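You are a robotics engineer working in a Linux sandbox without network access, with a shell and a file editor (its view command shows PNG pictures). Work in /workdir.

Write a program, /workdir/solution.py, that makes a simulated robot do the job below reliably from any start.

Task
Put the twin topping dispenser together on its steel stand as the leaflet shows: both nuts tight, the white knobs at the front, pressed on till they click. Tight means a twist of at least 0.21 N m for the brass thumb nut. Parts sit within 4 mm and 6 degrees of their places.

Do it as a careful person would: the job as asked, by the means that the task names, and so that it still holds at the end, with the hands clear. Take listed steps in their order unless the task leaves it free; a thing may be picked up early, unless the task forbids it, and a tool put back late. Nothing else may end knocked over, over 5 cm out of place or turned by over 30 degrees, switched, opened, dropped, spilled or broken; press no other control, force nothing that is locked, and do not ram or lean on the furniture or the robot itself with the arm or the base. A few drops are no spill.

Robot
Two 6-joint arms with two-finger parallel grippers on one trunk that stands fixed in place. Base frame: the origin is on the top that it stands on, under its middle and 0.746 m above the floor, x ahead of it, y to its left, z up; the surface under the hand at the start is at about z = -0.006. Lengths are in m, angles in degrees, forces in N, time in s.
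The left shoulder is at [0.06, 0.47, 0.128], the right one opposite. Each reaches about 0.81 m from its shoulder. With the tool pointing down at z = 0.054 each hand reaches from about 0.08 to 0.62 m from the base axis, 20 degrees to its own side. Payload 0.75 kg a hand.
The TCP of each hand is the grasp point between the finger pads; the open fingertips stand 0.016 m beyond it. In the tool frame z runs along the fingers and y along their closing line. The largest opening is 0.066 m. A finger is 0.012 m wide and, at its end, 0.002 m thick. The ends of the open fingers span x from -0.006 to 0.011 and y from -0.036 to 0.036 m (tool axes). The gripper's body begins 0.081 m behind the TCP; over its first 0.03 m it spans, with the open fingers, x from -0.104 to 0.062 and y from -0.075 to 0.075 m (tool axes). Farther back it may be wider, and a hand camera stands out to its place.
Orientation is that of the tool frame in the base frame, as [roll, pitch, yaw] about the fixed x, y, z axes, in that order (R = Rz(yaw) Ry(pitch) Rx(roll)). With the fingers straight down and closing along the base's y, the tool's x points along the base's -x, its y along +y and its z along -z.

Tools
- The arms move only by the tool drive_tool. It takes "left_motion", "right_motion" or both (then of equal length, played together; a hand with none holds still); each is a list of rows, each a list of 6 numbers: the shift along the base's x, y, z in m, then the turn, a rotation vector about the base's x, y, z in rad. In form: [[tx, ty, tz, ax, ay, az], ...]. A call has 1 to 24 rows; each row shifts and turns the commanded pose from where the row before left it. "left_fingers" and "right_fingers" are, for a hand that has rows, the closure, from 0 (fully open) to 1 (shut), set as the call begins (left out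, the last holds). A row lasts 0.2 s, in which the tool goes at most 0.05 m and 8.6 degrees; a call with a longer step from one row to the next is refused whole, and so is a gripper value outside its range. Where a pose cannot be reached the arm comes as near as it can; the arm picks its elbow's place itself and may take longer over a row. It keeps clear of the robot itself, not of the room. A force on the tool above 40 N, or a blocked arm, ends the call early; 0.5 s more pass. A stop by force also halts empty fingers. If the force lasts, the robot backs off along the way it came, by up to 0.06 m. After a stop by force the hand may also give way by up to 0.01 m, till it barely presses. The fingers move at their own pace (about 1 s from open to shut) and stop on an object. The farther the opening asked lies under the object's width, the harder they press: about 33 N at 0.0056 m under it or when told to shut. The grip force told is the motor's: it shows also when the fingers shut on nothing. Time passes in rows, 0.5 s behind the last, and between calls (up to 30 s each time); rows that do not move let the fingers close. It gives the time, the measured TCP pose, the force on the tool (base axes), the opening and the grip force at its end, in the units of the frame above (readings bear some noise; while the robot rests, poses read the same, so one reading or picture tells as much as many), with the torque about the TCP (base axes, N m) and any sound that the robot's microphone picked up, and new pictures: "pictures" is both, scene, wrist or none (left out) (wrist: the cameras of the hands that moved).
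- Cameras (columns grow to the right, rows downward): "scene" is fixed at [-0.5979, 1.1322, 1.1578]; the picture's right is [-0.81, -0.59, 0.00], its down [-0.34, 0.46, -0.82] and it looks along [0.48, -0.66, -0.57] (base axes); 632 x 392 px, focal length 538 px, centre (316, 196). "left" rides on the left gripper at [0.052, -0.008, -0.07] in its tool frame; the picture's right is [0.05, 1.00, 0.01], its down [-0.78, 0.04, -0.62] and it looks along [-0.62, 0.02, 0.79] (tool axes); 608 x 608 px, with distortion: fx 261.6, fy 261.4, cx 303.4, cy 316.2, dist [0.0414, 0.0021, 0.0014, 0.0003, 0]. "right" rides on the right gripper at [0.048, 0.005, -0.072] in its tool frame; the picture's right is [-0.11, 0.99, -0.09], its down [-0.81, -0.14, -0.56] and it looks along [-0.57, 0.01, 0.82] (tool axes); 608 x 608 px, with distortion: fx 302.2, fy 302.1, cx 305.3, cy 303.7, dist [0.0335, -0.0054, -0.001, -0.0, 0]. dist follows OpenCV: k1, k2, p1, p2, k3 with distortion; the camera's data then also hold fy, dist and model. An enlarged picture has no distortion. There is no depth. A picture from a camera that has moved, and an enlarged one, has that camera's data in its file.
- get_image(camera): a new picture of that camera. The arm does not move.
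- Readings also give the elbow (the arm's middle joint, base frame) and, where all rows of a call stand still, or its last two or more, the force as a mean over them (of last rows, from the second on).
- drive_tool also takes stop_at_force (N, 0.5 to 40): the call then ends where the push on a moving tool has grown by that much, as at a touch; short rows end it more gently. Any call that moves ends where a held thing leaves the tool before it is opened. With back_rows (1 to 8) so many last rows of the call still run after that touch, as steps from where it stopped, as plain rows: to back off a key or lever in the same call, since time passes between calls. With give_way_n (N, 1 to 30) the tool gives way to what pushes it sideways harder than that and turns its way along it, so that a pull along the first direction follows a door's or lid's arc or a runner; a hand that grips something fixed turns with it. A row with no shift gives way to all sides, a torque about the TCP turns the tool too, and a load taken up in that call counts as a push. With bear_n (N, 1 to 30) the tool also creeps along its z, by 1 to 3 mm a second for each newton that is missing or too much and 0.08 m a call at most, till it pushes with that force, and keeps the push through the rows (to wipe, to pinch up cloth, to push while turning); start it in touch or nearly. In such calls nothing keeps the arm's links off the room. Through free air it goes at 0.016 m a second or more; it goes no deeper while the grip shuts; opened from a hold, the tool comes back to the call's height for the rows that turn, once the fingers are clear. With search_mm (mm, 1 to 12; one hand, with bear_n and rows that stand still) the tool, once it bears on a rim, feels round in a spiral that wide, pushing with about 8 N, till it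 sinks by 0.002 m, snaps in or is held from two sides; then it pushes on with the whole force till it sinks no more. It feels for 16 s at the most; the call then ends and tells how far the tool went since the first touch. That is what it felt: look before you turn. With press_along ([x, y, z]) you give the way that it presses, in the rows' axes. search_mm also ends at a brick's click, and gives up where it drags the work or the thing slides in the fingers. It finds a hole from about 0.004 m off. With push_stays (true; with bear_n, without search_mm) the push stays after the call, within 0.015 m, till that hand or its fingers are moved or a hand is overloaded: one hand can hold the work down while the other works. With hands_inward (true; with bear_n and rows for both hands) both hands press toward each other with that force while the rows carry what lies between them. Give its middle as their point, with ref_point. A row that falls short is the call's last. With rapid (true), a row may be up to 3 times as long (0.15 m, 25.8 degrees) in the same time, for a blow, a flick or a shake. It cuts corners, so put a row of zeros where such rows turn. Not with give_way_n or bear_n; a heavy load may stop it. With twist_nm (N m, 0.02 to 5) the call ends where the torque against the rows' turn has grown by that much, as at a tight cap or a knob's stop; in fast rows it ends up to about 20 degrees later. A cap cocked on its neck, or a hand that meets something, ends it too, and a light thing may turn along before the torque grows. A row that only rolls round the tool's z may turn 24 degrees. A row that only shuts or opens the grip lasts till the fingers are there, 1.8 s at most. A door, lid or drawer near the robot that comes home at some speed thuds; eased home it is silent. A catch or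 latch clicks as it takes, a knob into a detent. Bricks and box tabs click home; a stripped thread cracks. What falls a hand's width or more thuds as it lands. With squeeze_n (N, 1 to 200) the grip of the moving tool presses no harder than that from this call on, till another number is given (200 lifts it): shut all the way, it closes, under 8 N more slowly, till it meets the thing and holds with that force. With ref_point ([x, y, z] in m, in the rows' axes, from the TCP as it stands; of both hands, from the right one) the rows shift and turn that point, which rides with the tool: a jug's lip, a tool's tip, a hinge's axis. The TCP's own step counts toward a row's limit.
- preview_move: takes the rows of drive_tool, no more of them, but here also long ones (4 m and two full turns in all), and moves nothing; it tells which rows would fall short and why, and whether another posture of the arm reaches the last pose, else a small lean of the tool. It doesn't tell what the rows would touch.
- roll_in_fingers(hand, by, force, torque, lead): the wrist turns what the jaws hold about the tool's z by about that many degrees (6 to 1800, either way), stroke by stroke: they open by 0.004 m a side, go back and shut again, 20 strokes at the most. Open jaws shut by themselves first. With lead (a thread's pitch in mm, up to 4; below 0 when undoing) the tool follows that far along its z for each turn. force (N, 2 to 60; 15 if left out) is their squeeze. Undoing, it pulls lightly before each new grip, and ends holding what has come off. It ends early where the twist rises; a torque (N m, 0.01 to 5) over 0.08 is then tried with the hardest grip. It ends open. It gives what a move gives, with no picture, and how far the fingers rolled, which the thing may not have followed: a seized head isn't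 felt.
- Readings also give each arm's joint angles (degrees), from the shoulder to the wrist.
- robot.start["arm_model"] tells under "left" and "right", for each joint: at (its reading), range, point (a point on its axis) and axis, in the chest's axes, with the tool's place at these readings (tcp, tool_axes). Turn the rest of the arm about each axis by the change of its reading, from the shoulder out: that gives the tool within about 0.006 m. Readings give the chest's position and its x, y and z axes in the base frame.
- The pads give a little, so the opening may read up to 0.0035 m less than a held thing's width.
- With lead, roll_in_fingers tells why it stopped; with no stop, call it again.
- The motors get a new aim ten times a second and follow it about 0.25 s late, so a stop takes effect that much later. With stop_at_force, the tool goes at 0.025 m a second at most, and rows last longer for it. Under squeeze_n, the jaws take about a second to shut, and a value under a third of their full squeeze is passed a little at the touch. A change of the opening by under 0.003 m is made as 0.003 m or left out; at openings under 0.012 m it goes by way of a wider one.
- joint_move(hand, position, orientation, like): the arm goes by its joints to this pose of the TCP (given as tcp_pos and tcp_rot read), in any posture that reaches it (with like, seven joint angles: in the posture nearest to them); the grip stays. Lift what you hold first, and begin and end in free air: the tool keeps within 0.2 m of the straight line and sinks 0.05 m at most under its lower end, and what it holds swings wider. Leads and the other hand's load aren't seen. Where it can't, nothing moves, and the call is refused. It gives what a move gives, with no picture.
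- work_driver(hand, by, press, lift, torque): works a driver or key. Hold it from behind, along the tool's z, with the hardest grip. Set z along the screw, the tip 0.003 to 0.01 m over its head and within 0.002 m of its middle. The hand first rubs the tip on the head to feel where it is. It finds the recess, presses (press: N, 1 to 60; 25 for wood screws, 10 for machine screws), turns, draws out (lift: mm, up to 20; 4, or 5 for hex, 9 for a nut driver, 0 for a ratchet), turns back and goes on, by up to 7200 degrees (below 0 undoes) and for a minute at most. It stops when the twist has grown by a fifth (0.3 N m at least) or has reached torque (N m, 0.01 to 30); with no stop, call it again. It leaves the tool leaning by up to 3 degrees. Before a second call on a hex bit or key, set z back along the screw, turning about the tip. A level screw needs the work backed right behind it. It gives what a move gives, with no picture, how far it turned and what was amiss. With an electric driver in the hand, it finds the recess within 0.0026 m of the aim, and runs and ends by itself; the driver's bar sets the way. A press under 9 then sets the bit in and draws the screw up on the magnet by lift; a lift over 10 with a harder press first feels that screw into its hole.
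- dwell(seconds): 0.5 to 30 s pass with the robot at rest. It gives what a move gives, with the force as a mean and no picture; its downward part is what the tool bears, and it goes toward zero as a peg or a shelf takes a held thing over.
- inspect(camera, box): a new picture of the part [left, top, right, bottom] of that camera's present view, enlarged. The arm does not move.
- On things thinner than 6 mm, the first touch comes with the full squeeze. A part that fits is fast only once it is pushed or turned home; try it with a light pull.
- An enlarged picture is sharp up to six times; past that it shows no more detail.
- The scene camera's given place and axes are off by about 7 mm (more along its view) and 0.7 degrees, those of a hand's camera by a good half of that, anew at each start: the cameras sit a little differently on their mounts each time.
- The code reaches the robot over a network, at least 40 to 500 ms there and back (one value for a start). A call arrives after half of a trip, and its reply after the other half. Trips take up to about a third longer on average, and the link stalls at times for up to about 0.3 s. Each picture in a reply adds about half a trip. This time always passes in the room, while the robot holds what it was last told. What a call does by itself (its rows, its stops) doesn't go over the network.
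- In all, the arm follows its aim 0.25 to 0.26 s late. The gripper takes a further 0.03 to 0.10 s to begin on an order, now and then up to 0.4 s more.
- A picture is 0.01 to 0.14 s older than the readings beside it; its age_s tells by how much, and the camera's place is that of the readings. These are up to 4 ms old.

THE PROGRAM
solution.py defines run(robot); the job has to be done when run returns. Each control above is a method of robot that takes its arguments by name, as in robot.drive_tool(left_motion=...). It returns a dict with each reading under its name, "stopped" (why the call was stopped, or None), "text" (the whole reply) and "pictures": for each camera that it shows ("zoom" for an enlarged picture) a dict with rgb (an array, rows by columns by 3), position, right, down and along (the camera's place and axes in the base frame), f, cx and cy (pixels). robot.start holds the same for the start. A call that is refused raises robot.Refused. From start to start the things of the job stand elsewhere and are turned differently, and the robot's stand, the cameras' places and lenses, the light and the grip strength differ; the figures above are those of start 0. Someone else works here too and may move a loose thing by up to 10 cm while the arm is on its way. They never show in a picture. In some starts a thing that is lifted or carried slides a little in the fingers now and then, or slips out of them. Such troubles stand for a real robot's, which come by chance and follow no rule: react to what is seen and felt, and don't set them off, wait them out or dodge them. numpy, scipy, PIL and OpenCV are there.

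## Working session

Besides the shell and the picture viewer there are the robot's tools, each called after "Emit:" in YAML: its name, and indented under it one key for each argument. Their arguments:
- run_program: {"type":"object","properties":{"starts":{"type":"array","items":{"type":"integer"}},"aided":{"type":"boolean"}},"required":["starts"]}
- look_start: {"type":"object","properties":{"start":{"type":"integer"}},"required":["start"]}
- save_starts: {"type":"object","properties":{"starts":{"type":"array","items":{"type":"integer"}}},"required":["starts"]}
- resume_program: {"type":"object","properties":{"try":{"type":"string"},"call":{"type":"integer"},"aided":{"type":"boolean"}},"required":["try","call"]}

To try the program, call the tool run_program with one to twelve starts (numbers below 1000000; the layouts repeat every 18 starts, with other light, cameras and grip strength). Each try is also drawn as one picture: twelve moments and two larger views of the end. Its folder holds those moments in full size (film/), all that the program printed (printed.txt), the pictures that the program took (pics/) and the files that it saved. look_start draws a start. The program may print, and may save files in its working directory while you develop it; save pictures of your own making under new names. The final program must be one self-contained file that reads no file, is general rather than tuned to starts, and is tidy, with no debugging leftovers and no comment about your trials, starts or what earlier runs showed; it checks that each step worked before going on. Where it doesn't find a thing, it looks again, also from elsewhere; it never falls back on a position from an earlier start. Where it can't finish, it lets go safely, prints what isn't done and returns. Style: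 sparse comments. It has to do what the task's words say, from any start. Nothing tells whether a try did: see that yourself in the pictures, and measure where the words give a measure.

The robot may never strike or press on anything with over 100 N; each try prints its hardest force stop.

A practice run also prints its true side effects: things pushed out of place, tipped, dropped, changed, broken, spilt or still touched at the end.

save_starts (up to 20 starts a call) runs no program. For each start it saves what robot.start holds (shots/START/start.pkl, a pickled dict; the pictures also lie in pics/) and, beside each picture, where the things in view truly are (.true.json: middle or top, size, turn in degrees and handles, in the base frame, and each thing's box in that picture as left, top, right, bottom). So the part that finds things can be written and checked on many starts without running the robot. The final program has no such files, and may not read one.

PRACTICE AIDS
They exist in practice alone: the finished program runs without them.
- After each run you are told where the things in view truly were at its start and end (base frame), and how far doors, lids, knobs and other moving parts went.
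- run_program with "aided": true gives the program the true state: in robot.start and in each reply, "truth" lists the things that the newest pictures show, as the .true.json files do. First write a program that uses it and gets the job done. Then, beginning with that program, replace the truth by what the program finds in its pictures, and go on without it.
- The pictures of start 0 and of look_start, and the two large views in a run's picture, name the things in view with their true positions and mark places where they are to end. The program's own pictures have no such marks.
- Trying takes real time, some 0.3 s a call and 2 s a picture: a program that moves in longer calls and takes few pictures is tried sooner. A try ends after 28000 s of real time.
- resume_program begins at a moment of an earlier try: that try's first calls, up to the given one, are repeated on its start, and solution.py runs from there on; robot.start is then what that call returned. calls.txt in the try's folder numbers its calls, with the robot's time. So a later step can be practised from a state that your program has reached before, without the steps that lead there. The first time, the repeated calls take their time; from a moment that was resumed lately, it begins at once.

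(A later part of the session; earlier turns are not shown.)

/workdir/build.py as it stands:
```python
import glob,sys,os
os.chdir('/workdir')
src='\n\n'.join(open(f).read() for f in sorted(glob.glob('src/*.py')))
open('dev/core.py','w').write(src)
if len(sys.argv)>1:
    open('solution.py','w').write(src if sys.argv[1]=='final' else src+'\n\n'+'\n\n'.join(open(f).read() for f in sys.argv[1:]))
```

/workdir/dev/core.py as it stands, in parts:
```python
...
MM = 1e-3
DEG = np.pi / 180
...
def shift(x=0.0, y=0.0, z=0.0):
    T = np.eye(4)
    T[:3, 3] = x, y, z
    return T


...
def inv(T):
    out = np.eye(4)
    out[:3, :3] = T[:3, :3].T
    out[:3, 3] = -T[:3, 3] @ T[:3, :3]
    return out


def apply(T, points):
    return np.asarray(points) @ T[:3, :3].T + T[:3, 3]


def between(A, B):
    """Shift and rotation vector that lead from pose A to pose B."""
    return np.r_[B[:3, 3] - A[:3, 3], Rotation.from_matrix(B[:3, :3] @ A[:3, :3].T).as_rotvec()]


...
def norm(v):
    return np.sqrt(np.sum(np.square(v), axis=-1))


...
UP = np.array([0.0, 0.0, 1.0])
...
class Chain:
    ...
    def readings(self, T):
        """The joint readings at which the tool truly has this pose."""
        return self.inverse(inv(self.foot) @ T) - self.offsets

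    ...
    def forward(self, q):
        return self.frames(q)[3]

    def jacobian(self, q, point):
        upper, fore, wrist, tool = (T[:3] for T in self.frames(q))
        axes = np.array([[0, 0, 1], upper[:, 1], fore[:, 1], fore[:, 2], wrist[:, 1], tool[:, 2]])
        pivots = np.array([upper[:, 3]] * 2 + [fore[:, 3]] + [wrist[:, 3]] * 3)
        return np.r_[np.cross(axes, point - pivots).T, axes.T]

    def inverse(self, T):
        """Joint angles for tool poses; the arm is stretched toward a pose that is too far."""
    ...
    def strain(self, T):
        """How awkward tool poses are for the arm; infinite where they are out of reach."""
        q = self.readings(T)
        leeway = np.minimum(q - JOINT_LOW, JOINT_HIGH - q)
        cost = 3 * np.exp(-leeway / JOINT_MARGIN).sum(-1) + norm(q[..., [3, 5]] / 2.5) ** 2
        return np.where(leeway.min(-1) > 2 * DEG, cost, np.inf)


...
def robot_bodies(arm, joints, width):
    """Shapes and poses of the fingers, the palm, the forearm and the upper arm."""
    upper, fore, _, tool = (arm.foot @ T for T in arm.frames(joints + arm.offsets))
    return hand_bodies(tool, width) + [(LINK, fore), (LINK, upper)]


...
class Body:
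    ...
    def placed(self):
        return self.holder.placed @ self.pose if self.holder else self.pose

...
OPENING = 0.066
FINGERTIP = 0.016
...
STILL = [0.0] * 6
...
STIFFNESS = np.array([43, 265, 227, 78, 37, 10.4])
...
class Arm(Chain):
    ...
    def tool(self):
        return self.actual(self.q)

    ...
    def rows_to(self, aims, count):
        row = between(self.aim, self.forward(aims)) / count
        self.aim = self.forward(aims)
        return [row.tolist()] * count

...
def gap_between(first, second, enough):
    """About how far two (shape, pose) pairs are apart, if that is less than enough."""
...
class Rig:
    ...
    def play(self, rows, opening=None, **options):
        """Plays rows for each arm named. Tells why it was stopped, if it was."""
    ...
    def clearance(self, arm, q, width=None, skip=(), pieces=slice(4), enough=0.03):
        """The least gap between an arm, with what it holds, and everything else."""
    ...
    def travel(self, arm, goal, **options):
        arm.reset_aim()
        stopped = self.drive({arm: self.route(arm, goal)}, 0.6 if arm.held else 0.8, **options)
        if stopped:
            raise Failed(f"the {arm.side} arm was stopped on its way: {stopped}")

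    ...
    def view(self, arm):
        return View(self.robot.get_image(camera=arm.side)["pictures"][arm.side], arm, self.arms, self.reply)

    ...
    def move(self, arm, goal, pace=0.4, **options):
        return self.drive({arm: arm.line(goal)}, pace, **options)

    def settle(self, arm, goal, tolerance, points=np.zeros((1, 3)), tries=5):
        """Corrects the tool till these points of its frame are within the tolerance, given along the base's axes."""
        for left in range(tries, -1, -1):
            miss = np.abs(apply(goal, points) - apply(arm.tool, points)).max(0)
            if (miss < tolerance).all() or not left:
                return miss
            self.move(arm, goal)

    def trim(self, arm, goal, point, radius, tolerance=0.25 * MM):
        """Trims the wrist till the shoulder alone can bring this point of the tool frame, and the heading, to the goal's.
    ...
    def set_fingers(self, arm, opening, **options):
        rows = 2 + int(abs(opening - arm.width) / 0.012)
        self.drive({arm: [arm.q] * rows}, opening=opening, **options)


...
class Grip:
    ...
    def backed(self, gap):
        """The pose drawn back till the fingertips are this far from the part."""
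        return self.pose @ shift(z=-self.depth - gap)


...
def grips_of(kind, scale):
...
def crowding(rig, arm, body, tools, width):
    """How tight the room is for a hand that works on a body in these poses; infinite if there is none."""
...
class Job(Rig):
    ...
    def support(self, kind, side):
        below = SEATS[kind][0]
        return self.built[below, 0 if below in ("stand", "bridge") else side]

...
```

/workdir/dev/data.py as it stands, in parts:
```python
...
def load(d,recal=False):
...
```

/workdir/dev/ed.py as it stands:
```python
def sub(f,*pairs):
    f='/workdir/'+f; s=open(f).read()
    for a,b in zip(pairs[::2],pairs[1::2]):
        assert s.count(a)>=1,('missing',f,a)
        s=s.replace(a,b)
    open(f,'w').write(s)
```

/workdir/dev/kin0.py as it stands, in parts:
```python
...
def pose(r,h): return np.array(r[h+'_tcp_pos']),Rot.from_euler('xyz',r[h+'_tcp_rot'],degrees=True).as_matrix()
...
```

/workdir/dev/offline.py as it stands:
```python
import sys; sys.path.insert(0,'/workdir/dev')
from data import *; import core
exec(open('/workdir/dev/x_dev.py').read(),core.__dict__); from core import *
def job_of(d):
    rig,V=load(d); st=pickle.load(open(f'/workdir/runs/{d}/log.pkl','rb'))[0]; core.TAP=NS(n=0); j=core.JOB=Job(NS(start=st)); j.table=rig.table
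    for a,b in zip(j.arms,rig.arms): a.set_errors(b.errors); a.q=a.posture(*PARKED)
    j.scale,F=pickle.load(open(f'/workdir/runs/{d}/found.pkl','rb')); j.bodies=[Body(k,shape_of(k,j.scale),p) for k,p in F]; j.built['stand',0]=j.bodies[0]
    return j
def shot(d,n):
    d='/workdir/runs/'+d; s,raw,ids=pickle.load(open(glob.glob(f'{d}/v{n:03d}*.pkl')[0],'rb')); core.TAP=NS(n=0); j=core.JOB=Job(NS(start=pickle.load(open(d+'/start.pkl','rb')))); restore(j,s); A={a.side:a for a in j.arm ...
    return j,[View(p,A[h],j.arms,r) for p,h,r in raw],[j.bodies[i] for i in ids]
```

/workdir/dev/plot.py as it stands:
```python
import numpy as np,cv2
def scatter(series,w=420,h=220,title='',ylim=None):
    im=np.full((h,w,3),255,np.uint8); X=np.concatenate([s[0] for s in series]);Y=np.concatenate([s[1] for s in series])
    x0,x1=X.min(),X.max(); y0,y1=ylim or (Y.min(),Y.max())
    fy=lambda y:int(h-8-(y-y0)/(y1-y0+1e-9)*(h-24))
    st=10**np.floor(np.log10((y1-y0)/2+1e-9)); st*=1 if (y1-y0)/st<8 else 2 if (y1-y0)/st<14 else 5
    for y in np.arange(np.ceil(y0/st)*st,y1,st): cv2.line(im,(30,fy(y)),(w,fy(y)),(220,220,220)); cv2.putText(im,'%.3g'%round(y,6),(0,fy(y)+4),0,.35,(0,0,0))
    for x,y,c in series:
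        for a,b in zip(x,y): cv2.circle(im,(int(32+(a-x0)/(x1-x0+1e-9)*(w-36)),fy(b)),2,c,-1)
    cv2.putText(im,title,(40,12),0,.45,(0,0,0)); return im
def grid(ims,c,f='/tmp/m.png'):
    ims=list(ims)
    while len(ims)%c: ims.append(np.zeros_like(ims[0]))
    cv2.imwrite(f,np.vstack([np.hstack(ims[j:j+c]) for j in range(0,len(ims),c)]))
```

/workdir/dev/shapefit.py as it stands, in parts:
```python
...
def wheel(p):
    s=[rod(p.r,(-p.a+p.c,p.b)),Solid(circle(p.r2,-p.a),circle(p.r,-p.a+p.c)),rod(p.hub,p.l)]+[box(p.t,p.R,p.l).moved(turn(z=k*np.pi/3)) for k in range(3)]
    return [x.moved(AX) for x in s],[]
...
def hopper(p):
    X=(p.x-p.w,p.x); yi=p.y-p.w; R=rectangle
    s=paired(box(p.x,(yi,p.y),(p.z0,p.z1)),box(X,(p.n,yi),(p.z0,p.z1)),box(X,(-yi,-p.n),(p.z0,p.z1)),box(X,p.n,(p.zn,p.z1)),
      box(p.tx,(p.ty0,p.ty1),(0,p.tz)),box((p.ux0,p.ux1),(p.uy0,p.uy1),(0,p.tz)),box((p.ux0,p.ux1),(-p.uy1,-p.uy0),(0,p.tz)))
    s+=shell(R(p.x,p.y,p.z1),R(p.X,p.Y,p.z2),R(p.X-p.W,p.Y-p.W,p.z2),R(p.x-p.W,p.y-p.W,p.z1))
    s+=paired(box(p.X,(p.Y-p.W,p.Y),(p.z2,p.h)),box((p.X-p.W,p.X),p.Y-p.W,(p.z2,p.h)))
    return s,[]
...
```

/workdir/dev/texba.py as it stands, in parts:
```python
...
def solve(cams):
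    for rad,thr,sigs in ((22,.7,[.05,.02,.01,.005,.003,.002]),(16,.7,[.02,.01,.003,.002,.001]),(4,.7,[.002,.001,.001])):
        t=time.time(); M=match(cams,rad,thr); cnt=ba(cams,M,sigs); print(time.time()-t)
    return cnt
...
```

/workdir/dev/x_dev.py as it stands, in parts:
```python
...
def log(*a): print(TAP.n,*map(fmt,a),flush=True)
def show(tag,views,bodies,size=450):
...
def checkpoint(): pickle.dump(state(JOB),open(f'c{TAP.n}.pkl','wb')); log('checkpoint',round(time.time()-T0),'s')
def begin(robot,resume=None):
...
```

```bash
cd /workdir && for d in runs/009_start*; do echo $d $(stat -c %y $d/log.pkl | cut -c12-19) $(stat -c %y $d/film.png | cut -c12-19) $(stat -c %y $d/solution.py | cut -c12-19); done; grep -n "class Tap" -A9 runs/019_start2/solution.py | cut -c1-250; cat dev/data.py; ls shots shots/0 shots/0/pics; python3 -c "
import json;print(json.load(open('/workdir/shots/0/pics/000_scene.true.json')))" | cut -c1-1500
```

```text
runs/009_start0 16:11:34 00:00:00 16:10:44
runs/009_start1 16:11:35 00:00:00 16:10:46
runs/009_start2 16:11:59 00:00:00 16:11:10
runs/009_start3 16:11:37 00:00:00 16:10:48
runs/009_start4 16:11:40 00:00:00 16:10:48
runs/009_start5 16:12:02 00:00:00 16:11:08
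1584:class Tap:
1585-    def __init__(s,robot,n=0): s.r=robot; s.start=robot.start; s.Refused=robot.Refused; s.n=n; s.log=[]
1586-    def __getattr__(s,name):
1587-        def f(**k):
1588-            s.n+=1; r=getattr(s.r,name)(**k); s.log.append((name,dict(k),r))
1589-            if name not in('drive_tool','get_image','inspect') or r.get('stopped') or 'bear_n' in k or 'sound' in r['text'] or 'heard' in r['text']:
1590-                log('  >',name,' | '.join(l for l in r['text'].split('\n') if l and not l.startswith(('left','right','chest','time')))[:400])
1591-            return r
1592-        return f
1593-def fmt(x):
from core import *; import pickle,time,glob,json,os,sys
from plot import grid
from types import SimpleNamespace as NS
np.set_printoptions(suppress=True,linewidth=200,precision=2)
def truth(i):
    T={}
    for f in glob.glob(f'/workdir/shots/{i%18}/pics/*true.json'):
        for t in json.load(open(f))['things']:
            if 'centre' in t: T[t['name'],tuple(t['centre'])]=t
    return list(T.values())
def load(d,recal=False):
    d='/workdir/runs/'+d; st,log=pickle.load(open(d+'/log.pkl','rb')); rig=Rig(NS(start=st)); A={a.side:a for a in rig.arms}
    V=[View(l[1],A[l[0]],rig.arms,l[2]) for l in log]
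    if recal or not os.path.exists(d+'/cal.pkl'):
        z,n=calibrate(V[:22],rig.arms); pickle.dump((z,n,[a.errors for a in rig.arms]),open(d+'/cal.pkl','wb'))
    rig.table,rig.agree,E=pickle.load(open(d+'/cal.pkl','rb'))
    for a,e in zip(rig.arms,E): a.set_errors(e)
    for v in V: v.place()
    rig.log=log; rig.truth=truth(int(d.split('start')[-1]))
    return rig,V
def mosaic(V,z,cell=2e-3):
    g=level_grid(z,cell); S=[]
    for v in V:
        px=v.project(g); ok=v.shows(px,2)&(sample(v.fingers,px)==0)&(v.eye[2]-z>.5*norm(g-v.eye)); im=sample(v.rgb,px).astype(np.float32)
        im*=np.array([110,135,125])/np.median(im[ok],0); im[~ok]=np.nan; S.append(im)
    import warnings; warnings.simplefilter('ignore')
    return np.clip(np.nan_to_num(np.nanmedian(S,0)),0,255).astype(np.uint8)[::-1,::-1,::-1].copy()
def draw(v,bodies,others=(),size=400,rot=True,crop=True):
    im=(255*(v.rgb[...,::-1]/255.)**.7).astype(np.uint8); P=[Outline(v,b,others,gap=2.5).pixels for b in bodies]; px=P[0] if crop==1 else np.concatenate(P)
    if crop and len(px): c=(px.min(0)+px.max(0))/2; r=np.ptp(px,axis=0).max()*.6+8
    else: c=v.size/2; r=v.size[0]/2
    k=size/(2*r)*(-1 if rot else 1); im=cv2.warpAffine(im,np.array([[k,0,size/2-k*c[0]],[0,k,size/2-k*c[1]]]),(size,size),flags=cv2.INTER_CUBIC)
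    for j,px in enumerate(P):
        for p in (px-c)*k+size/2: cv2.circle(im,tuple((p*16).astype(int)),8,(0,255,255) if j else (255,0,255),-1,cv2.LINE_AA,4)
    return im
def true_bodies(rig):
    s=round([t for t in rig.truth if t['name']=='dispenser bridge'][0]['size'][0]/.28,3); B=[]
    for t in rig.truth:
        k=t['name'].split()[-1]
        if k not in SOLIDS: continue
        pose=shift(.0035)@shift(*t['centre'][:2],{'bridge':11.3,'wheel':20,'knob':22}.get(k,0)*s*MM+rig.table)@turn(z=(t['yaw']+90)*DEG)
        if k=='wheel': pose=pose@shift(.01*s)
        B.append(Body(k,shape_of(k,s),pose))
    return s,B
NOM={'dispenser bridge':(280,56,8),'spill dish':(170,56,20),'topping hopper':(63,96,125),'hopper lid':(58,98,28),'topping chute':(56,46,54),'dispenser stand':(280,120,125),'paddle wheel':(45,0,72),'brass thumb nut':(30,30,16),'paddle knob':(0,0,26)}
def true_scale(i):
    S=np.arange(.9,1.1,.0001); c=0
    for t in truth(i):
        for n,x in zip(NOM.get(t['name'],()),t.get('size',())):
            if n: c=c+(abs(S*n-x*1e3)>.5)
    S=S[c==c.min()]; return round(S.mean(),4),round(np.ptp(S)/2,4),c.min()
shots:
0
1
10
11
12
13
14
15
16
17
2
3
4
5
6
7
8
9

shots/0:
pics
start.pkl

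shots/0/pics:
000_left.json
000_left.png
000_left.true.json
000_right.json
000_right.png
000_right.true.json
000_scene.json
000_scene.png
000_scene.true.json
{'time_s': 0.0, 'things': [{'name': 'spill dish', 'centre': [0.198, -0.482, 0.005], 'size': [0.183, 0.06, 0.022], 'yaw': -87.0, 'tilt': 0, 'foot_top_z': [-0.006, 0.015], 'box': [377, 159, 411, 188]}, {'name': 'dispenser bridge', 'centre': [0.199, -0.047, 0.009], 'size': [0.301, 0.06, 0.009], 'yaw': 95.0, 'tilt': 0, 'foot_top_z': [0.005, 0.014], 'box': [301, 203, 360, 259]}, {'name': 'topping chute', 'centre': [0.219, 0.401, 0.023], 'size': [0.06, 0.049, 0.058], 'yaw': -151.0, 'tilt': 0, 'foot_top_z': [-0.006, 0.052], 'box': [223, 291, 249, 316]}, {'name': 'paddle wheel', 'centre': [0.246, 0.307, 0.016], 'size': [0.048, 0.044, 0.077], 'yaw': -50.0, 'tilt': 90, 'foot_top_z': [-0.006, 0.037], 'box': [238, 276, 252, 292]}, {'name': 'topping hopper', 'centre': [0.464, 0.275, 0.061], 'size': [0.068, 0.103, 0.134], 'yaw': -59.0, 'tilt': 0, 'foot_top_z': [-0.006, 0.128], 'box': [183, 216, 223, 263]}, {'name': 'hopper lid', 'centre': [0.421, 0.395, 0.009], 'size': [0.062, 0.105, 0.03], 'yaw': 61.0, 'tilt': 0, 'foot_top_z': [-0.006, 0.024], 'box': [175, 266, 204, 295]}, {'name': 'topping chute', 'centre': [0.201, -0.253, 0.023], 'size': [0.06, 0.049, 0.058], 'yaw': 165.0, 'tilt': 0, 'foot_top_z': [-0.006, 0.052], 'box': [353, 185, 374, 207]}, {'name': 'paddle wheel', 'centre': [0.437, -0.245, 0.016], 'size': [0.048, 0.044, 0.077], 'yaw': -74.0, 'tilt': 90, 'foot_top_z': [-0.006, 0.037], 'box': [299, 172, 319, 186]}, {'name': 'topping hopper', 'centre': [0.549, 0.019, 0.061], 'size': [0
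```

```bash
cd /workdir && python3 - <<'E'
import sys; sys.path.insert(0,'dev')
from ed import sub
sub('dev/x_dev.py',"s.log.append((name,dict(k),r))\n","s.log+=[(name,dict(k),r)]*(s.n<40)\n")
E
cat > dev/x_a.py <<'E'
def run(robot):
    job=begin(robot,('019_start2',554)); side=-1; arm,back=job.arms; body=arm.held; wheel=job.support('knob',side)
    print(os.getpid(),os.uname().nodename,os.cpu_count(),os.getcwd())
    u=job.bodies[0].pose[:3,0]
    T={a:a.tool for a in job.arms}; A0={a:a.inverse(a.aim) for a in job.arms}; P={arm:body.placed[:3,3],back:apply(wheel.placed,(.026,0,0))}
    J={a:a.jacobian(a.q+a.offsets,P[a]) for a in job.arms}; trim={a:np.zeros(6) for a in job.arms}; hist=[A0]; Q0={a:a.q for a in job.arms}
    def rep(F):
        E={a:np.r_[apply(a.tool@inv(T[a]),P[a])-P[a],between(T[a],a.tool)[3:]] for a in job.arms}
        log(F,*[x for a in job.arms for x in (E[a],list(a.force))],[k for k in job.reply if not k.startswith(('left','right','chest'))]); return E
    for F in np.arange(1.5,10,1.5):
        aims={a:A0[a]+J[a][:3].T@(u*F*(1 if a is arm else -1))/STIFFNESS+np.linalg.solve(J[a],trim[a]) for a in job.arms}; hist.append(aims)
        s=job.play({a:a.rows_to(aims[a],3)+[STILL] for a in job.arms})
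        E=rep(F)
        if F==6: print(job.reply['text'])
        for a in job.arms:
            e=E[a].copy()
            if a is arm: e[:3]+=u*((E[back][:3]-e[:3])@u)
            dead=np.repeat([.7*MM,.5*DEG],3); trim[a]-=.7*(e-np.clip(e,-dead,dead))
    for F in (16,22,28):
        try: job.play({a:[STILL]*6 for a in job.arms},bear_n=F,hands_inward=True); rep(F)
        except Exception as e: print(e)
    job.play({a:[STILL]*6 for a in job.arms}); rep(0)
E
python3 build.py dev/x_dev.py dev/x_a.py; uname -n
```

```text
vm
```

Emit:
resume_program:
  try: "019_start2"
  call: 554

```text
start 2: the program ran to its end; ended at 1478 s after 10 calls; force stops 0; side effects: topping paddle1 is still touched; topping hopper1 is still touched; topping knob1 is still touched; picture: runs/021_start2/film.png
truly, at the start (base frame, m): spill dish middle [0.23, -0.296, 0.002], turned -73.0 degrees; dispenser bridge middle [0.167, 0.036, 0.008], turned 89.0 degrees; topping chute middle [0.299, 0.213, 0.019], turned -56.0 degrees; paddle wheel middle [0.187, 0.313, 0.013], turned -101.0 degrees; topping hopper middle [0.436, 0.23, 0.055], turned 166.0 degrees; hopper lid middle [0.297, 0.455, 0.006], turned -61.0 degrees; topping chute middle [0.05, -0.272, 0.019], turned -132.0 degrees; paddle wheel middle [0.424, -0.25, 0.013], turned -85.0 degrees; topping hopper middle [0.46, 0.013, 0.055], turned 102.0 degrees; hopper lid middle [0.435, -0.451, 0.006], turned -174.0 degrees; brass thumb nut middle [0.077, 0.121, 0.0], turned -111.0 degrees; paddle knob middle [0.03, 0.309, 0.014], turned 104.0 degrees; brass thumb nut middle [0.272, -0.21, 0.0], turned -78.0 degrees; paddle knob middle [0.047, 0.242, 0.014], turned -68.0 degrees; leaflet middle [0.615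, -0.273, 0.115], turned -81.0 degrees
truly, at the end (base frame, m): spill dish middle [0.295, 0.008, 0.015], turned -84.0 degrees; dispenser bridge middle [0.294, 0.007, 0.101], turned 96.0 degrees; topping chute middle [0.289, 0.056, 0.108], turned -84.0 degrees; paddle wheel middle [0.278, 0.056, 0.133], turned -84.0 degrees; topping hopper middle [0.289, 0.056, 0.187], turned -84.0 degrees; hopper lid middle [0.297, 0.455, 0.006], turned -61.0 degrees; topping chute middle [0.3, -0.042, 0.108], turned -84.0 degrees; paddle wheel middle [0.288, -0.042, 0.133], turned -83.0 degrees; topping hopper middle [0.297, -0.044, 0.197], turned 92.0 degrees; hopper lid middle [0.435, -0.451, 0.006], turned -174.0 degrees; paddle knob middle [0.03, 0.309, 0.014], turned 104.0 degrees; brass thumb nut middle [0.307, -0.116, 0.113], turned -161.0 degrees; paddle knob middle [0.254, -0.046, 0.131], turned -85.0 degrees; dispenser stand middle [0.293, 0.007, 0.054], turned -84.0 degrees; bridge rest middle [0.162, 0.007, -0.002], turned -89.0 degrees; leaflet middle [0.615, -0.273, 0.115], turned -81.0 degrees
4033 vm 2 /workdir/runs/021_start2
555 1.5 [5.3 2.2 -0.5 | 0.2 -0.1 0.5] [-1.2, -10.5, -1.6] [-0.9 0.0 -0.2 | 0.3 -0.1 -0.2] [7.2, 2.8, -3.3] ['stopped', 'text', 'time', 'pictures']
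556 3 [5.3 2.2 -0.5 | 0.5 -0.2 0.4] [-2.8, -2.5, -2.7] [-1.1 -0.3 -0.0 | 0.2 0.0 -0.1] [9.1, 3.0, -3.5] ['stopped', 'text', 'time', 'pictures']
557 4.5 [8.5 3.3 0.2 | 0.3 -0.4 0.8] [-6.4, -2.3, -2.0] [-1.9 -1.3 -0.0 | 0.1 -0.1 0.4] [5.8, 0.4, 0.2] ['stopped', 'text', 'time', 'pictures']
558 6 [8.2 3.3 0.0 | 0.6 -0.4 0.6] [-8.0, -6.2, -1.3] [-2.0 -1.2 0.1 | -0.0 0.1 0.3] [7.9, -0.1, -0.2] ['stopped', 'text', 'time', 'pictures']
time: 1467.7
left_tcp_pos: [0.2471, -0.0485, 0.1421]
left_tcp_rot: [125.0, -38.1, 43.8]
left_force: [-8.0, -6.2, -1.3]
left_ft_torque: [0.01, -0.13, -0.03]
left_gripper_width: 0.0323
left_grasp_force: 32.9
left_joint angles: [87.1, 25.9, 0.0, 91.9, -74.8, 56.5, -26.9]
left_elbow: [0.0691, 0.2859, 0.3721]
right_tcp_pos: [0.3354, -0.0468, 0.1267]
right_tcp_rot: [114.7, -26.5, -146.4]
right_force: [7.9, -0.1, -0.2]
right_ft_torque: [-0.05, -0.19, -0.16]
right_gripper_width: 0.0
right_grasp_force: 22.3
right_joint angles: [35.7, 37.6, 0.0, 77.7, 66.2, 88.8, 1.8]
right_elbow: [0.247, -0.3361, 0.3302]
left joints allow a turn about the tool's z of: [150.0, -200.0]
right joints allow a turn about the tool's z of: [170.0, -170.0]
chest position: [-0.0001, -0.0001, 0.1279]
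chest axes: [[1.0, 0.0, 0.0], [0.0, 1.0, 0.0], [0.0, 0.0, 1.0]]
559 7.5 [8.4 2.8 0.7 | 0.6 -0.6 0.5] [-10.9, -1.8, -0.4] [-2.9 -1.0 1.4 | 0.0 -0.0 0.8] [5.2, -3.0, -5.3] ['stopped', 'text', 'time', 'pictures']
560   > drive_tool heard: snap
560 9 [8.5 2.1 2.2 | 0.4 -0.7 0.5] [-14.4, -1.1, -0.5] [-3.1 -1.0 2.8 | 0.4 -0.4 1.1] [10.3, -1.8, -3.8] ['stopped', 'text', 'time', 'heard', 'pictures']
561 16 [8.1 1.9 -0.5 | -0.7 -2.1 0.6] [-9.7, -7.4, 8.7] [-4.2 0.4 2.5 | 1.3 0.1 0.7] [21.5, 2.4, 2.0] ['stopped', 'text', 'time', 'pictures']
562 22 [10.5 2.2 0.7 | 1.2 -0.7 0.5] [-14.2, -1.0, -4.2] [-4.6 4.0 25.8 | 0.3 0.1 3.1] [3.6, -3.7, -2.1] ['stopped', 'text', 'time', 'pictures']
563 28 [8.8 1.6 -1.3 | -1.2 -1.9 1.0] [-9.4, -9.9, 9.0] [-9.1 6.1 12.1 | 2.5 0.4 1.0] [21.3, 5.4, 9.2] ['stopped', 'text', 'time', 'pictures']
564 0 [8.9 1.7 -1.0 | -1.7 -1.7 1.3] [-9.8, -8.9, 9.2] [-9.0 6.1 11.3 | 2.9 -0.1 1.2] [19.2, 5.3, 8.5] ['stopped', 'text', 'time', 'pictures']
```

View /workdir/runs/019_start2/v566_press.jpg

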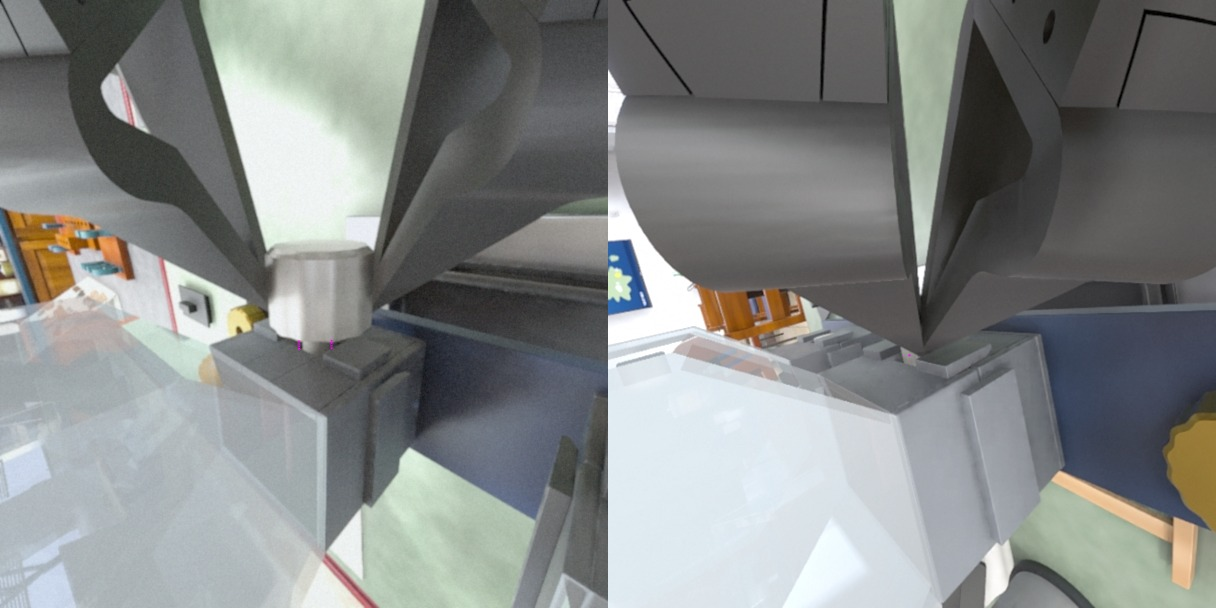

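View /workdir/runs/019_start2/v556_back.jpg

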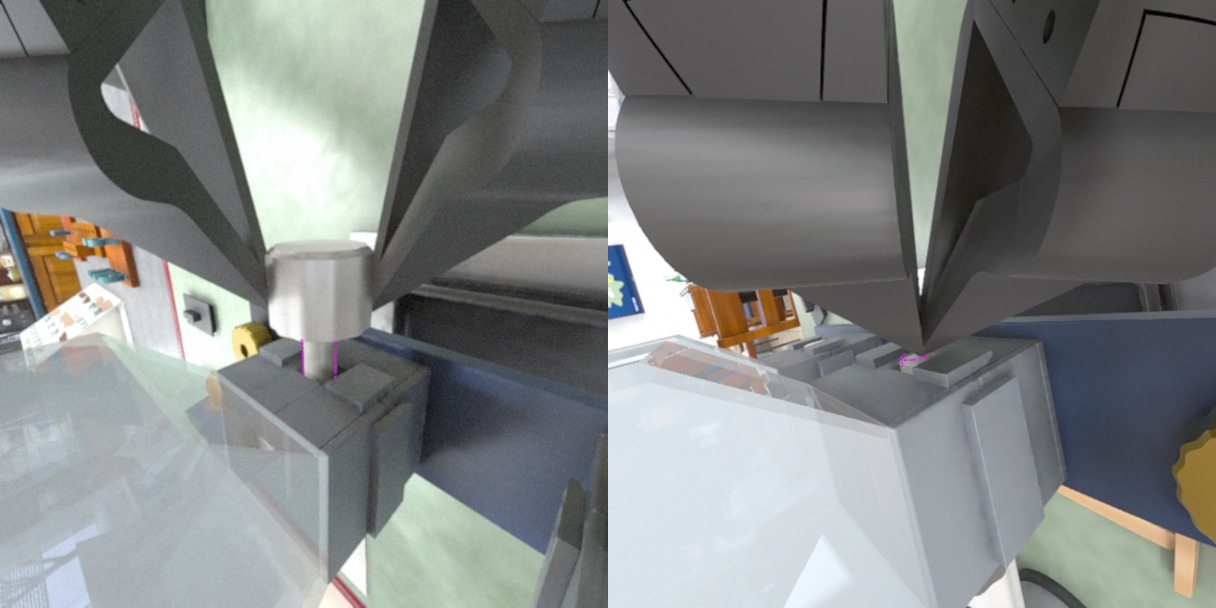

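```bash
cd /workdir && cat > /tmp/t.py <<'E'
import sys; sys.path.insert(0,'/workdir/dev')
from offline import *
for n in (556,566):
    j,V,B=shot('019_start2',n); w=j.support('knob',-1); print('scale',j.scale)
    for a in j.arms:
        print(a.side,'tool in wheel frame',(inv(j.built['chute',-1].placed@shift(z=.0525*j.scale))@a.tool)[:3].T*[[1],[1],[1],[1e3]])
        for i,p in enumerate(robot_bodies(a,a.q,a.width)[:4]):
            print(i,[(k,round(gap_between(p,(b.shape,b.placed),.012)*1e3,1)) for k,b in j.built.items() if gap_between(p,(b.shape,b.placed),.012)<.012])
E
python3 /tmp/t.py
```

```text
scale 0.9917
left tool in wheel frame [[  0.64   0.5    0.58]
 [  0.    -0.76   0.65]
 [  0.77  -0.42  -0.49]
 [-62.61   1.11   1.22]]
0 [(('wheel', -1), 8.1)]
1 [(('wheel', -1), 8.9)]
2 []
3 []
right tool in wheel frame [[ -0.77  -0.43   0.47]
 [  0.19   0.55   0.81]
 [ -0.61   0.72  -0.34]
 [ 40.6  -10.89   1.55]]
0 [(('chute', -1), 4.6), (('wheel', -1), 1.2), (('hopper', -1), 2.4)]
1 [(('chute', -1), 3.1), (('wheel', -1), 1.2), (('hopper', -1), 1.4)]
2 []
3 []
scale 0.9917
left tool in wheel frame [[  0.63   0.51   0.59]
 [  0.01  -0.76   0.65]
 [  0.78  -0.4   -0.48]
 [-53.45   3.85   2.19]]
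0 [(('wheel', -1), 4.8), (('hopper', -1), 10.6)]
1 [(('wheel', -1), 5.7), (('hopper', -1), 11.3)]
2 []
3 []
right tool in wheel frame [[ -0.77  -0.44   0.46]
 [  0.18   0.54   0.82]
 [ -0.61   0.72  -0.33]
 [ 39.72 -12.95   6.54]]
0 [(('chute', -1), 3.5), (('wheel', -1), 0.2), (('hopper', -1), 1.6)]
1 [(('chute', -1), 3.0), (('wheel', -1), 0.1), (('hopper', -1), 0.6)]
2 []
3 []
```

```bash
cd /workdir
cat > dev/x_a.py <<'E'
def run(robot):
    job=begin(robot,('019_start2',554)); side=-1; arm,back=job.arms; body=arm.held; wheel=job.support('knob',side)
    u=job.bodies[0].pose[:3,0]
    T={a:a.tool for a in job.arms}; A0={a:a.inverse(a.aim) for a in job.arms}; P={arm:body.placed[:3,3],back:apply(wheel.placed,(.026,0,0))}
    J={a:a.jacobian(a.q+a.offsets,P[a]) for a in job.arms}; trim={a:np.zeros(6) for a in job.arms}; hist=[A0]; Q0={a:a.q for a in job.arms}
    R=job.bodies[0].pose[:3,:3]
    def rep(F):
        E={a:np.r_[apply(a.tool@inv(T[a]),P[a])-P[a],between(T[a],a.tool)[3:]] for a in job.arms}
        log(F,*[x for a in job.arms for x in ((E[a].reshape(2,3)@R).ravel(),((a.inverse(a.aim)-a.q)/DEG).round(1).tolist())],job.reply.get('heard','')); return E
    for F in np.arange(1,12,1):
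        aims={a:A0[a]+J[a][:3].T@(u*F*(1 if a is arm else -1))/STIFFNESS+np.linalg.solve(J[a],trim[a]) for a in job.arms}; hist.append(aims)
        W=np.zeros((6,2)); W[3:5]=np.linalg.pinv((R.T@J[arm][:3])[1:,3:5])
        rows={back:back.rows_to(aims[back],2),arm:sum((arm.rows_to(aims[arm]+W@d*.0015,1) for d in np.array([(0,0),(1,0),(0,1),(-1,0),(0,-1),(.5,0),(0,0),(0,0)])),[])}
        s=job.play(rows)
        E=rep(F)
        if s or 'heard' in job.reply: break
        for a in job.arms:
            e=E[a].copy()
            if a is arm: e[:3]+=u*((E[back][:3]-e[:3])@u)
            dead=np.repeat([.7*MM,.5*DEG],3); trim[a]-=.7*(e-np.clip(e,-dead,dead))
    print(repr(job.reply.get('heard')))
    if not s: job.play({a:sum((a.rows_to(h[a],1) for h in hist[::-1]),[]) for a in job.arms})
    rep(0)
E
python3 build.py dev/x_dev.py dev/x_a.py
```

```text
(no output)
```

Emit:
resume_program:
  try: "019_start2"
  call: 554

```text
start 2: the program ran to its end; ended at 1483 s after 9 calls; force stops 0; side effects: topping paddle1 is still touched; topping knob1 is still touched; picture: runs/022_start2/film.png
truly, at the start (base frame, m): spill dish middle [0.23, -0.296, 0.002], turned -73.0 degrees; dispenser bridge middle [0.167, 0.036, 0.008], turned 89.0 degrees; topping chute middle [0.299, 0.213, 0.019], turned -56.0 degrees; paddle wheel middle [0.187, 0.313, 0.013], turned -101.0 degrees; topping hopper middle [0.436, 0.23, 0.055], turned 166.0 degrees; hopper lid middle [0.297, 0.455, 0.006], turned -61.0 degrees; topping chute middle [0.05, -0.272, 0.019], turned -132.0 degrees; paddle wheel middle [0.424, -0.25, 0.013], turned -85.0 degrees; topping hopper middle [0.46, 0.013, 0.055], turned 102.0 degrees; hopper lid middle [0.435, -0.451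, 0.006], turned -174.0 degrees; brass thumb nut middle [0.077, 0.121, 0.0], turned -111.0 degrees; paddle knob middle [0.03, 0.309, 0.014], turned 104.0 degrees; brass thumb nut middle [0.272, -0.21, 0.0], turned -78.0 degrees; paddle knob middle [0.047, 0.242, 0.014], turned -68.0 degrees; leaflet middle [0.615, -0.273, 0.115], turned -81.0 degrees
truly, at the end (base frame, m): spill dish middle [0.295, 0.008, 0.015], turned -84.0 degrees; dispenser bridge middle [0.294, 0.007, 0.101], turned 96.0 degrees; topping chute middle [0.289, 0.056, 0.108], turned -84.0 degrees; paddle wheel middle [0.278, 0.056, 0.133], turned -84.0 degrees; topping hopper middle [0.289, 0.056, 0.187], turned -84.0 degrees; hopper lid middle [0.297, 0.455, 0.006], turned -61.0 degrees; topping chute middle [0.299, -0.042, 0.109], turned -84.0 degrees; paddle wheel middle [0.287, -0.042, 0.134], turned -82.0 degrees; topping hopper middle [0.295, -0.039, 0.188], turned 96.0 degrees; hopper lid middle [0.435, -0.451, 0.006], turned -174.0 degrees; paddle knob middle [0.03, 0.309, 0.014], turned 104.0 degrees; brass thumb nut middle [0.307, -0.116, 0.113], turned -161.0 degrees; paddle knob middle [0.252, -0.046, 0.133], turned -83.0 degrees; dispenser stand middle [0.293, 0.007, 0.054], turned -84.0 degrees; bridge rest middle [0.162, 0.007, -0.002], turned -89.0 degrees; leaflet middle [0.615, -0.273, 0.115], turned -81.0 degrees
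555 1 [5.5 1.4 -0.5 | -0.1 -0.2 0.4] [0.3, -1.6, -0.2, 0.0, -0.1, 0.4] [-0.8 0.1 -0.5 | 0.2 -0.0 -0.2] [0.6, -1.0, -1.3, -0.3, 0.9, 0.2] 
556 2 [5.5 1.6 -0.4 | 0.2 -0.3 0.3] [1.0, -1.5, -0.3, 0.1, -0.0, 0.0] [-1.2 -0.2 -0.4 | 0.2 0.1 -0.2] [1.2, -1.0, -1.4, -0.3, 1.1, 0.2] 
557 3 [8.0 2.3 0.2 | 0.2 -0.3 0.7] [1.6, -1.4, -0.4, 0.3, -0.0, 0.0] [-2.5 -0.7 0.1 | 0.1 0.2 0.3] [1.6, -1.0, -1.3, -0.1, 0.9, 0.2] 
558 4 [8.2 2.2 0.5 | 0.3 -0.3 0.7] [2.5, -1.3, -0.4, 0.5, -0.2, 0.0] [-2.5 -0.7 -0.1 | 0.1 0.0 0.3] [2.0, -0.8, -1.6, -0.1, 1.4, 0.3] 
559 5 [8.5 0.6 1.9 | 0.1 -0.5 0.3] [3.3, -1.2, -0.5, 0.1, 0.0, 0.3] [-2.8 -0.5 2.1 | 0.1 -0.4 0.8] [2.4, -0.5, -1.4, 0.2, 1.4, 0.4] 
560 6 [8.4 0.5 1.7 | 0.3 -0.5 0.2] [4.2, -1.1, -0.4, 0.4, 0.1, -0.1] [-2.9 -0.3 2.6 | 0.0 -0.5 1.1] [2.8, -0.4, -1.1, 0.4, 1.3, 0.2] 
561 7 [8.9 0.3 1.7 | 0.0 -0.3 0.4] [5.0, -1.1, -0.3, 0.6, 0.1, 0.1] [-2.3 0.2 2.6 | 0.5 -0.7 0.9] [3.2, -0.4, -1.0, 0.2, 1.5, 0.6] 
562   > drive_tool heard: snap
562 8 [9.5 -0.1 2.2 | -0.2 -0.4 0.4] [5.9, -1.0, -0.3, 0.5, 0.2, 0.3] [-2.4 0.4 2.6 | 0.4 -0.6 0.8] [3.6, -0.2, -1.0, 0.2, 1.6, 0.4] snap
'snap'
563 0 [6.9 1.4 1.2 | -0.0 -0.4 0.5] [-0.5, -1.5, -0.0, -0.0, -0.5, 0.0] [-2.1 0.1 -0.2 | 0.2 -0.1 0.1] [-0.0, -1.0, -1.3, -0.1, 0.5, 0.3]
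```

```bash
cd /workdir && cat > dev/x_a.py <<'E'
def run(robot):
    job=begin(robot,('018_start2',544)); side=-1; arm,back=job.arms; body=arm.held; wheel=job.support('knob',side); hopper=job.built['hopper',side]
    R=job.bodies[0].pose[:3,:3]; u=R[:,0]
    job.move(arm,shift(*u*.007)@arm.tool,.06,touching=True)
    opts=[]
    for g in grips_of('hopper',job.scale):
        tools=hopper.placed@[g.pose,g.backed(.03)]; c=back.strain(tools).max()+g.cost/2+g.pose[0,3]*20
        if c<np.inf and min(job.clearance(back,back.readings(t),OPENING,[hopper,job.built['hopper',-side]]) for t in tools)>.015: opts.append((c+crowding(job,back,hopper,tools,OPENING),g))
    c,g=min(opts,key=lambda o:o[0]); log(c,len(opts),g.pose[:3,3],g.pose[:3,2].round(2).tolist())
    job.travel(back,back.readings(hopper.placed@g.backed(.03)),opening=OPENING)
    tips = np.array([[0, -0.03, FINGERTIP], [0, 0.03, FINGERTIP]])
    job.settle(back,hopper.placed@g.backed(.006),np.array([1,1,2])*MM,tips); job.move(back,hopper.placed@g.pose,.25); log(job.settle(back,hopper.placed@g.pose,1.2*MM,tips,2)); job.set_fingers(back,0); checkpoint()
    T={a:a.tool for a in job.arms}; A0={a:a.inverse(a.aim) for a in job.arms}; P={arm:body.placed[:3,3],back:back.tool[:3,3]}
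    J={a:a.jacobian(a.q+a.offsets,P[a]) for a in job.arms}; trim={a:np.zeros(6) for a in job.arms}; hist=[A0]; Q0={a:a.q for a in job.arms}
    D={arm:u,back:-.8*UP-.15*u}
    for a in job.arms: log(((A0[a]-a.q)/DEG).round(1).tolist(),(J[a][:3].T@D[a]*8/STIFFNESS/DEG).round(1).tolist())
    def rep(F):
        E={a:np.r_[apply(a.tool@inv(T[a]),P[a])-P[a],between(T[a],a.tool)[3:]] for a in job.arms}
        log(F,*[x for a in job.arms for x in ((E[a].reshape(2,3)@R).ravel(),((a.inverse(a.aim)-a.q)/DEG).round(1).tolist())],list(back.force),job.reply.get('heard','')); return E
    for F in np.arange(1,14,1):
        aims={a:A0[a]+J[a][:3].T@(D[a]*F)/STIFFNESS+np.linalg.solve(J[a],trim[a]) for a in job.arms}; hist.append(aims)
        W=np.zeros((6,2)); W[3:5]=np.linalg.pinv((R.T@J[arm][:3])[1:,3:5])
        rows={back:back.rows_to(aims[back],2),arm:sum((arm.rows_to(aims[arm]+W@d*.0015,1) for d in np.array([(0,0),(1,0),(0,1),(-1,0),(0,-1),(.5,0),(0,0),(0,0)])),[])}
        log('err',norm(between(arm.forward(arm.q),arm.aim)[:3]))
        s=job.play(rows)
        E=rep(F)
        if s or E[arm][:3]@u>.022: break
        for a in job.arms:
            e=E[a].copy(); d=u if a is arm else UP
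            e[:3]-=d*(e[:3]@d)
            dead=np.repeat([.7*MM,.5*DEG],3); trim[a]-=.7*(e-np.clip(e,-dead,dead))
    show('press',[job.view(a) for a in job.arms],[wheel,hopper])
    if not s: job.play({a:sum((a.rows_to(h[a],1) for h in hist[::-1]),[]) for a in job.arms})
    rep(0)
E
python3 build.py dev/x_dev.py dev/x_a.py
```

```text
(no output)
```

Emit:
resume_program:
  try: "018_start2"
  call: 544

```text
start 2: the program ran to its end; ended at 1482 s after 22 calls; force stops 0; side effects: topping hopper1 is still touched; topping knob1 is still touched; picture: runs/023_start2/film.png
truly, at the start (base frame, m): spill dish middle [0.23, -0.296, 0.002], turned -73.0 degrees; dispenser bridge middle [0.167, 0.036, 0.008], turned 89.0 degrees; topping chute middle [0.299, 0.213, 0.019], turned -56.0 degrees; paddle wheel middle [0.187, 0.313, 0.013], turned -101.0 degrees; topping hopper middle [0.436, 0.23, 0.055], turned 166.0 degrees; hopper lid middle [0.297, 0.455, 0.006], turned -61.0 degrees; topping chute middle [0.05, -0.272, 0.019], turned -132.0 degrees; paddle wheel middle [0.424, -0.25, 0.013], turned -85.0 degrees; topping hopper middle [0.46, 0.013, 0.055], turned 102.0 degrees; hopper lid middle [0.435, -0.451, 0.006], turned -174.0 degrees; brass thumb nut middle [0.077, 0.121, 0.0], turned -111.0 degrees; paddle knob middle [0.03, 0.309, 0.014], turned 104.0 degrees; brass thumb nut middle [0.272, -0.21, 0.0], turned -78.0 degrees; paddle knob middle [0.047, 0.242, 0.014], turned -68.0 degrees; leaflet middle [0.615, -0.273, 0.115], turned -81.0 degrees
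truly, at the end (base frame, m): spill dish middle [0.295, 0.008, 0.015], turned -84.0 degrees; dispenser bridge middle [0.294, 0.007, 0.101], turned 96.0 degrees; topping chute middle [0.289, 0.056, 0.108], turned -84.0 degrees; paddle wheel middle [0.278, 0.056, 0.133], turned -84.0 degrees; topping hopper middle [0.289, 0.056, 0.187], turned -84.0 degrees; hopper lid middle [0.297, 0.455, 0.006], turned -61.0 degrees; topping chute middle [0.3, -0.042, 0.108], turned -84.0 degrees; paddle wheel middle [0.292, -0.042, 0.133], turned -84.0 degrees; topping hopper middle [0.3, -0.042, 0.187], turned 96.0 degrees; hopper lid middle [0.435, -0.451, 0.006], turned -174.0 degrees; brass thumb nut middle [0.28, 0.131, 0.113], turned 11.0 degrees; paddle knob middle [0.03, 0.309, 0.014], turned 104.0 degrees; brass thumb nut middle [0.307, -0.116, 0.113], turned -160.0 degrees; paddle knob middle [0.256, -0.046, 0.133], turned -84.0 degrees; dispenser stand middle [0.293, 0.007, 0.054], turned -84.0 degrees; bridge rest middle [0.162, 0.007, -0.002], turned -89.0 degrees
545 0.395 18 [-23.3 0.0 109.7] [0.34, 0.0, -0.94]
551 [0.5 0.3 0.9]
552 checkpoint 49 s
552 [0.2, -1.6, 0.0, 0.5, -0.5, 0.0] [5.7, 0.0, 0.0, 0.3, 1.5, 0.0]
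552 [-0.5, 0.0, -0.6, 0.1, 0.2, 0.1] [0.6, 0.6, 0.5, 0.5, 0.4, 0.0]
552 err 0.0179
553 1 [7.7 1.7 0.3 | -0.1 -0.2 0.6] [0.2, -1.5, -0.2, 0.1, -0.2, 0.3] [0.2 -0.0 0.1 | -0.0 -0.0 -0.1] [-0.4, 0.1, -0.4, 0.2, 0.2, 0.1] [-1.7, -2.4, 1.3] 
553 err 0.0175
554 2 [9.9 2.1 0.9 | -0.0 -0.4 0.7] [0.7, -1.4, -0.3, 0.0, -0.1, 0.2] [0.2 0.3 0.2 | 0.2 -0.0 -0.3] [-0.3, 0.1, -0.3, 0.2, 0.3, -0.2] [-1.3, -3.2, 1.1] 
554 err 0.0199
555 3 [11.0 2.0 0.9 | 0.2 -0.4 0.7] [1.3, -1.4, -0.3, 0.2, -0.1, -0.1] [0.1 0.7 0.1 | 0.1 -0.0 -0.6] [-0.3, 0.0, -0.0, 0.3, 0.1, -0.4] [-1.8, -6.3, 0.7] 
555 err 0.0244
556 4 [11.3 1.6 0.9 | 0.1 -0.4 0.7] [1.9, -1.3, -0.4, 0.2, 0.1, 0.1] [0.3 0.7 0.0 | -0.0 -0.0 -0.2] [-0.2, 0.1, 0.0, 0.4, 0.2, -0.1] [-0.4, -1.7, 2.6] 
556 err 0.0303
557 5 [11.4 1.6 1.0 | 0.2 -0.5 0.6] [2.7, -1.2, -0.5, 0.2, 0.2, 0.1] [0.3 0.9 -0.0 | -0.0 -0.1 -0.2] [-0.2, 0.2, 0.1, 0.5, 0.3, -0.1] [1.6, 3.3, 6.1] 
557 err 0.0365
558 6 [11.5 1.6 0.6 | 0.2 -0.2 0.7] [3.3, -1.2, -0.5, 0.5, 0.4, 0.1] [0.3 1.0 -0.1 | -0.1 -0.1 -0.1] [-0.1, 0.2, 0.3, 0.6, 0.3, -0.0] [-1.6, -6.0, 2.4] 
558 err 0.0433
559 7 [11.5 1.5 0.8 | 0.3 -0.4 0.7] [4.1, -1.2, -0.5, 0.6, 0.4, -0.0] [0.1 1.2 -0.3 | -0.1 -0.1 -0.2] [-0.1, 0.2, 0.4, 0.7, 0.3, -0.2] [1.4, -0.9, 5.5] 
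559 err 0.0501
560 8 [11.5 1.4 1.2 | 0.2 -0.4 0.7] [4.8, -1.1, -0.5, 0.6, 0.4, 0.2] [0.3 1.2 -0.3 | -0.1 -0.0 -0.1] [0.0, 0.1, 0.7, 0.6, 0.3, 0.0] [2.7, 3.1, 12.0] 
560 err 0.0569
561 9 [11.5 1.2 1.2 | 0.2 -0.4 0.6] [5.6, -1.1, -0.6, 0.7, 0.5, 0.1] [0.3 1.2 -0.3 | -0.1 -0.0 -0.0] [0.1, 0.2, 0.8, 0.7, 0.3, 0.1] [1.7, 2.9, 11.7] 
561 err 0.0639
562 10 [11.5 1.0 1.4 | -0.1 -0.2 0.8] [6.3, -1.0, -0.5, 0.8, 0.6, 0.5] [0.3 1.0 -0.3 | 0.0 -0.1 0.2] [0.2, 0.4, 0.7, 0.8, 0.7, 0.3] [3.4, 8.4, 16.4] 
562 err 0.0709
563 11 [11.7 0.8 1.3 | -0.0 -0.4 0.6] [7.0, -1.1, -0.4, 0.8, 0.6, 0.3] [0.2 1.0 -0.4 | -0.1 -0.1 0.2] [0.2, 0.4, 0.9, 0.9, 0.6, 0.2] [1.2, -3.5, 7.8] 
563 err 0.078
564   > drive_tool stopped in row 3 (left hand): the arm was blocked; the commanded pose is now the measured one
564 12 [11.8 1.6 1.3 | -0.1 -0.4 0.7] [0.1, -1.1, 0.1, 0.0, -0.4, 0.0] [0.2 1.0 -0.3 | -0.1 -0.1 0.2] [-0.1, -0.1, 0.1, 0.0, -0.4, 0.0] [0.2, -1.4, 1.1] 
566 0 [11.8 1.6 1.3 | -0.1 -0.4 0.7] [0.1, -1.1, 0.1, 0.0, -0.4, 0.0] [0.2 1.0 -0.3 | -0.1 -0.1 0.2] [-0.1, -0.1, 0.1, 0.0, -0.4, 0.0] [0.2, -1.4, 1.1]
```

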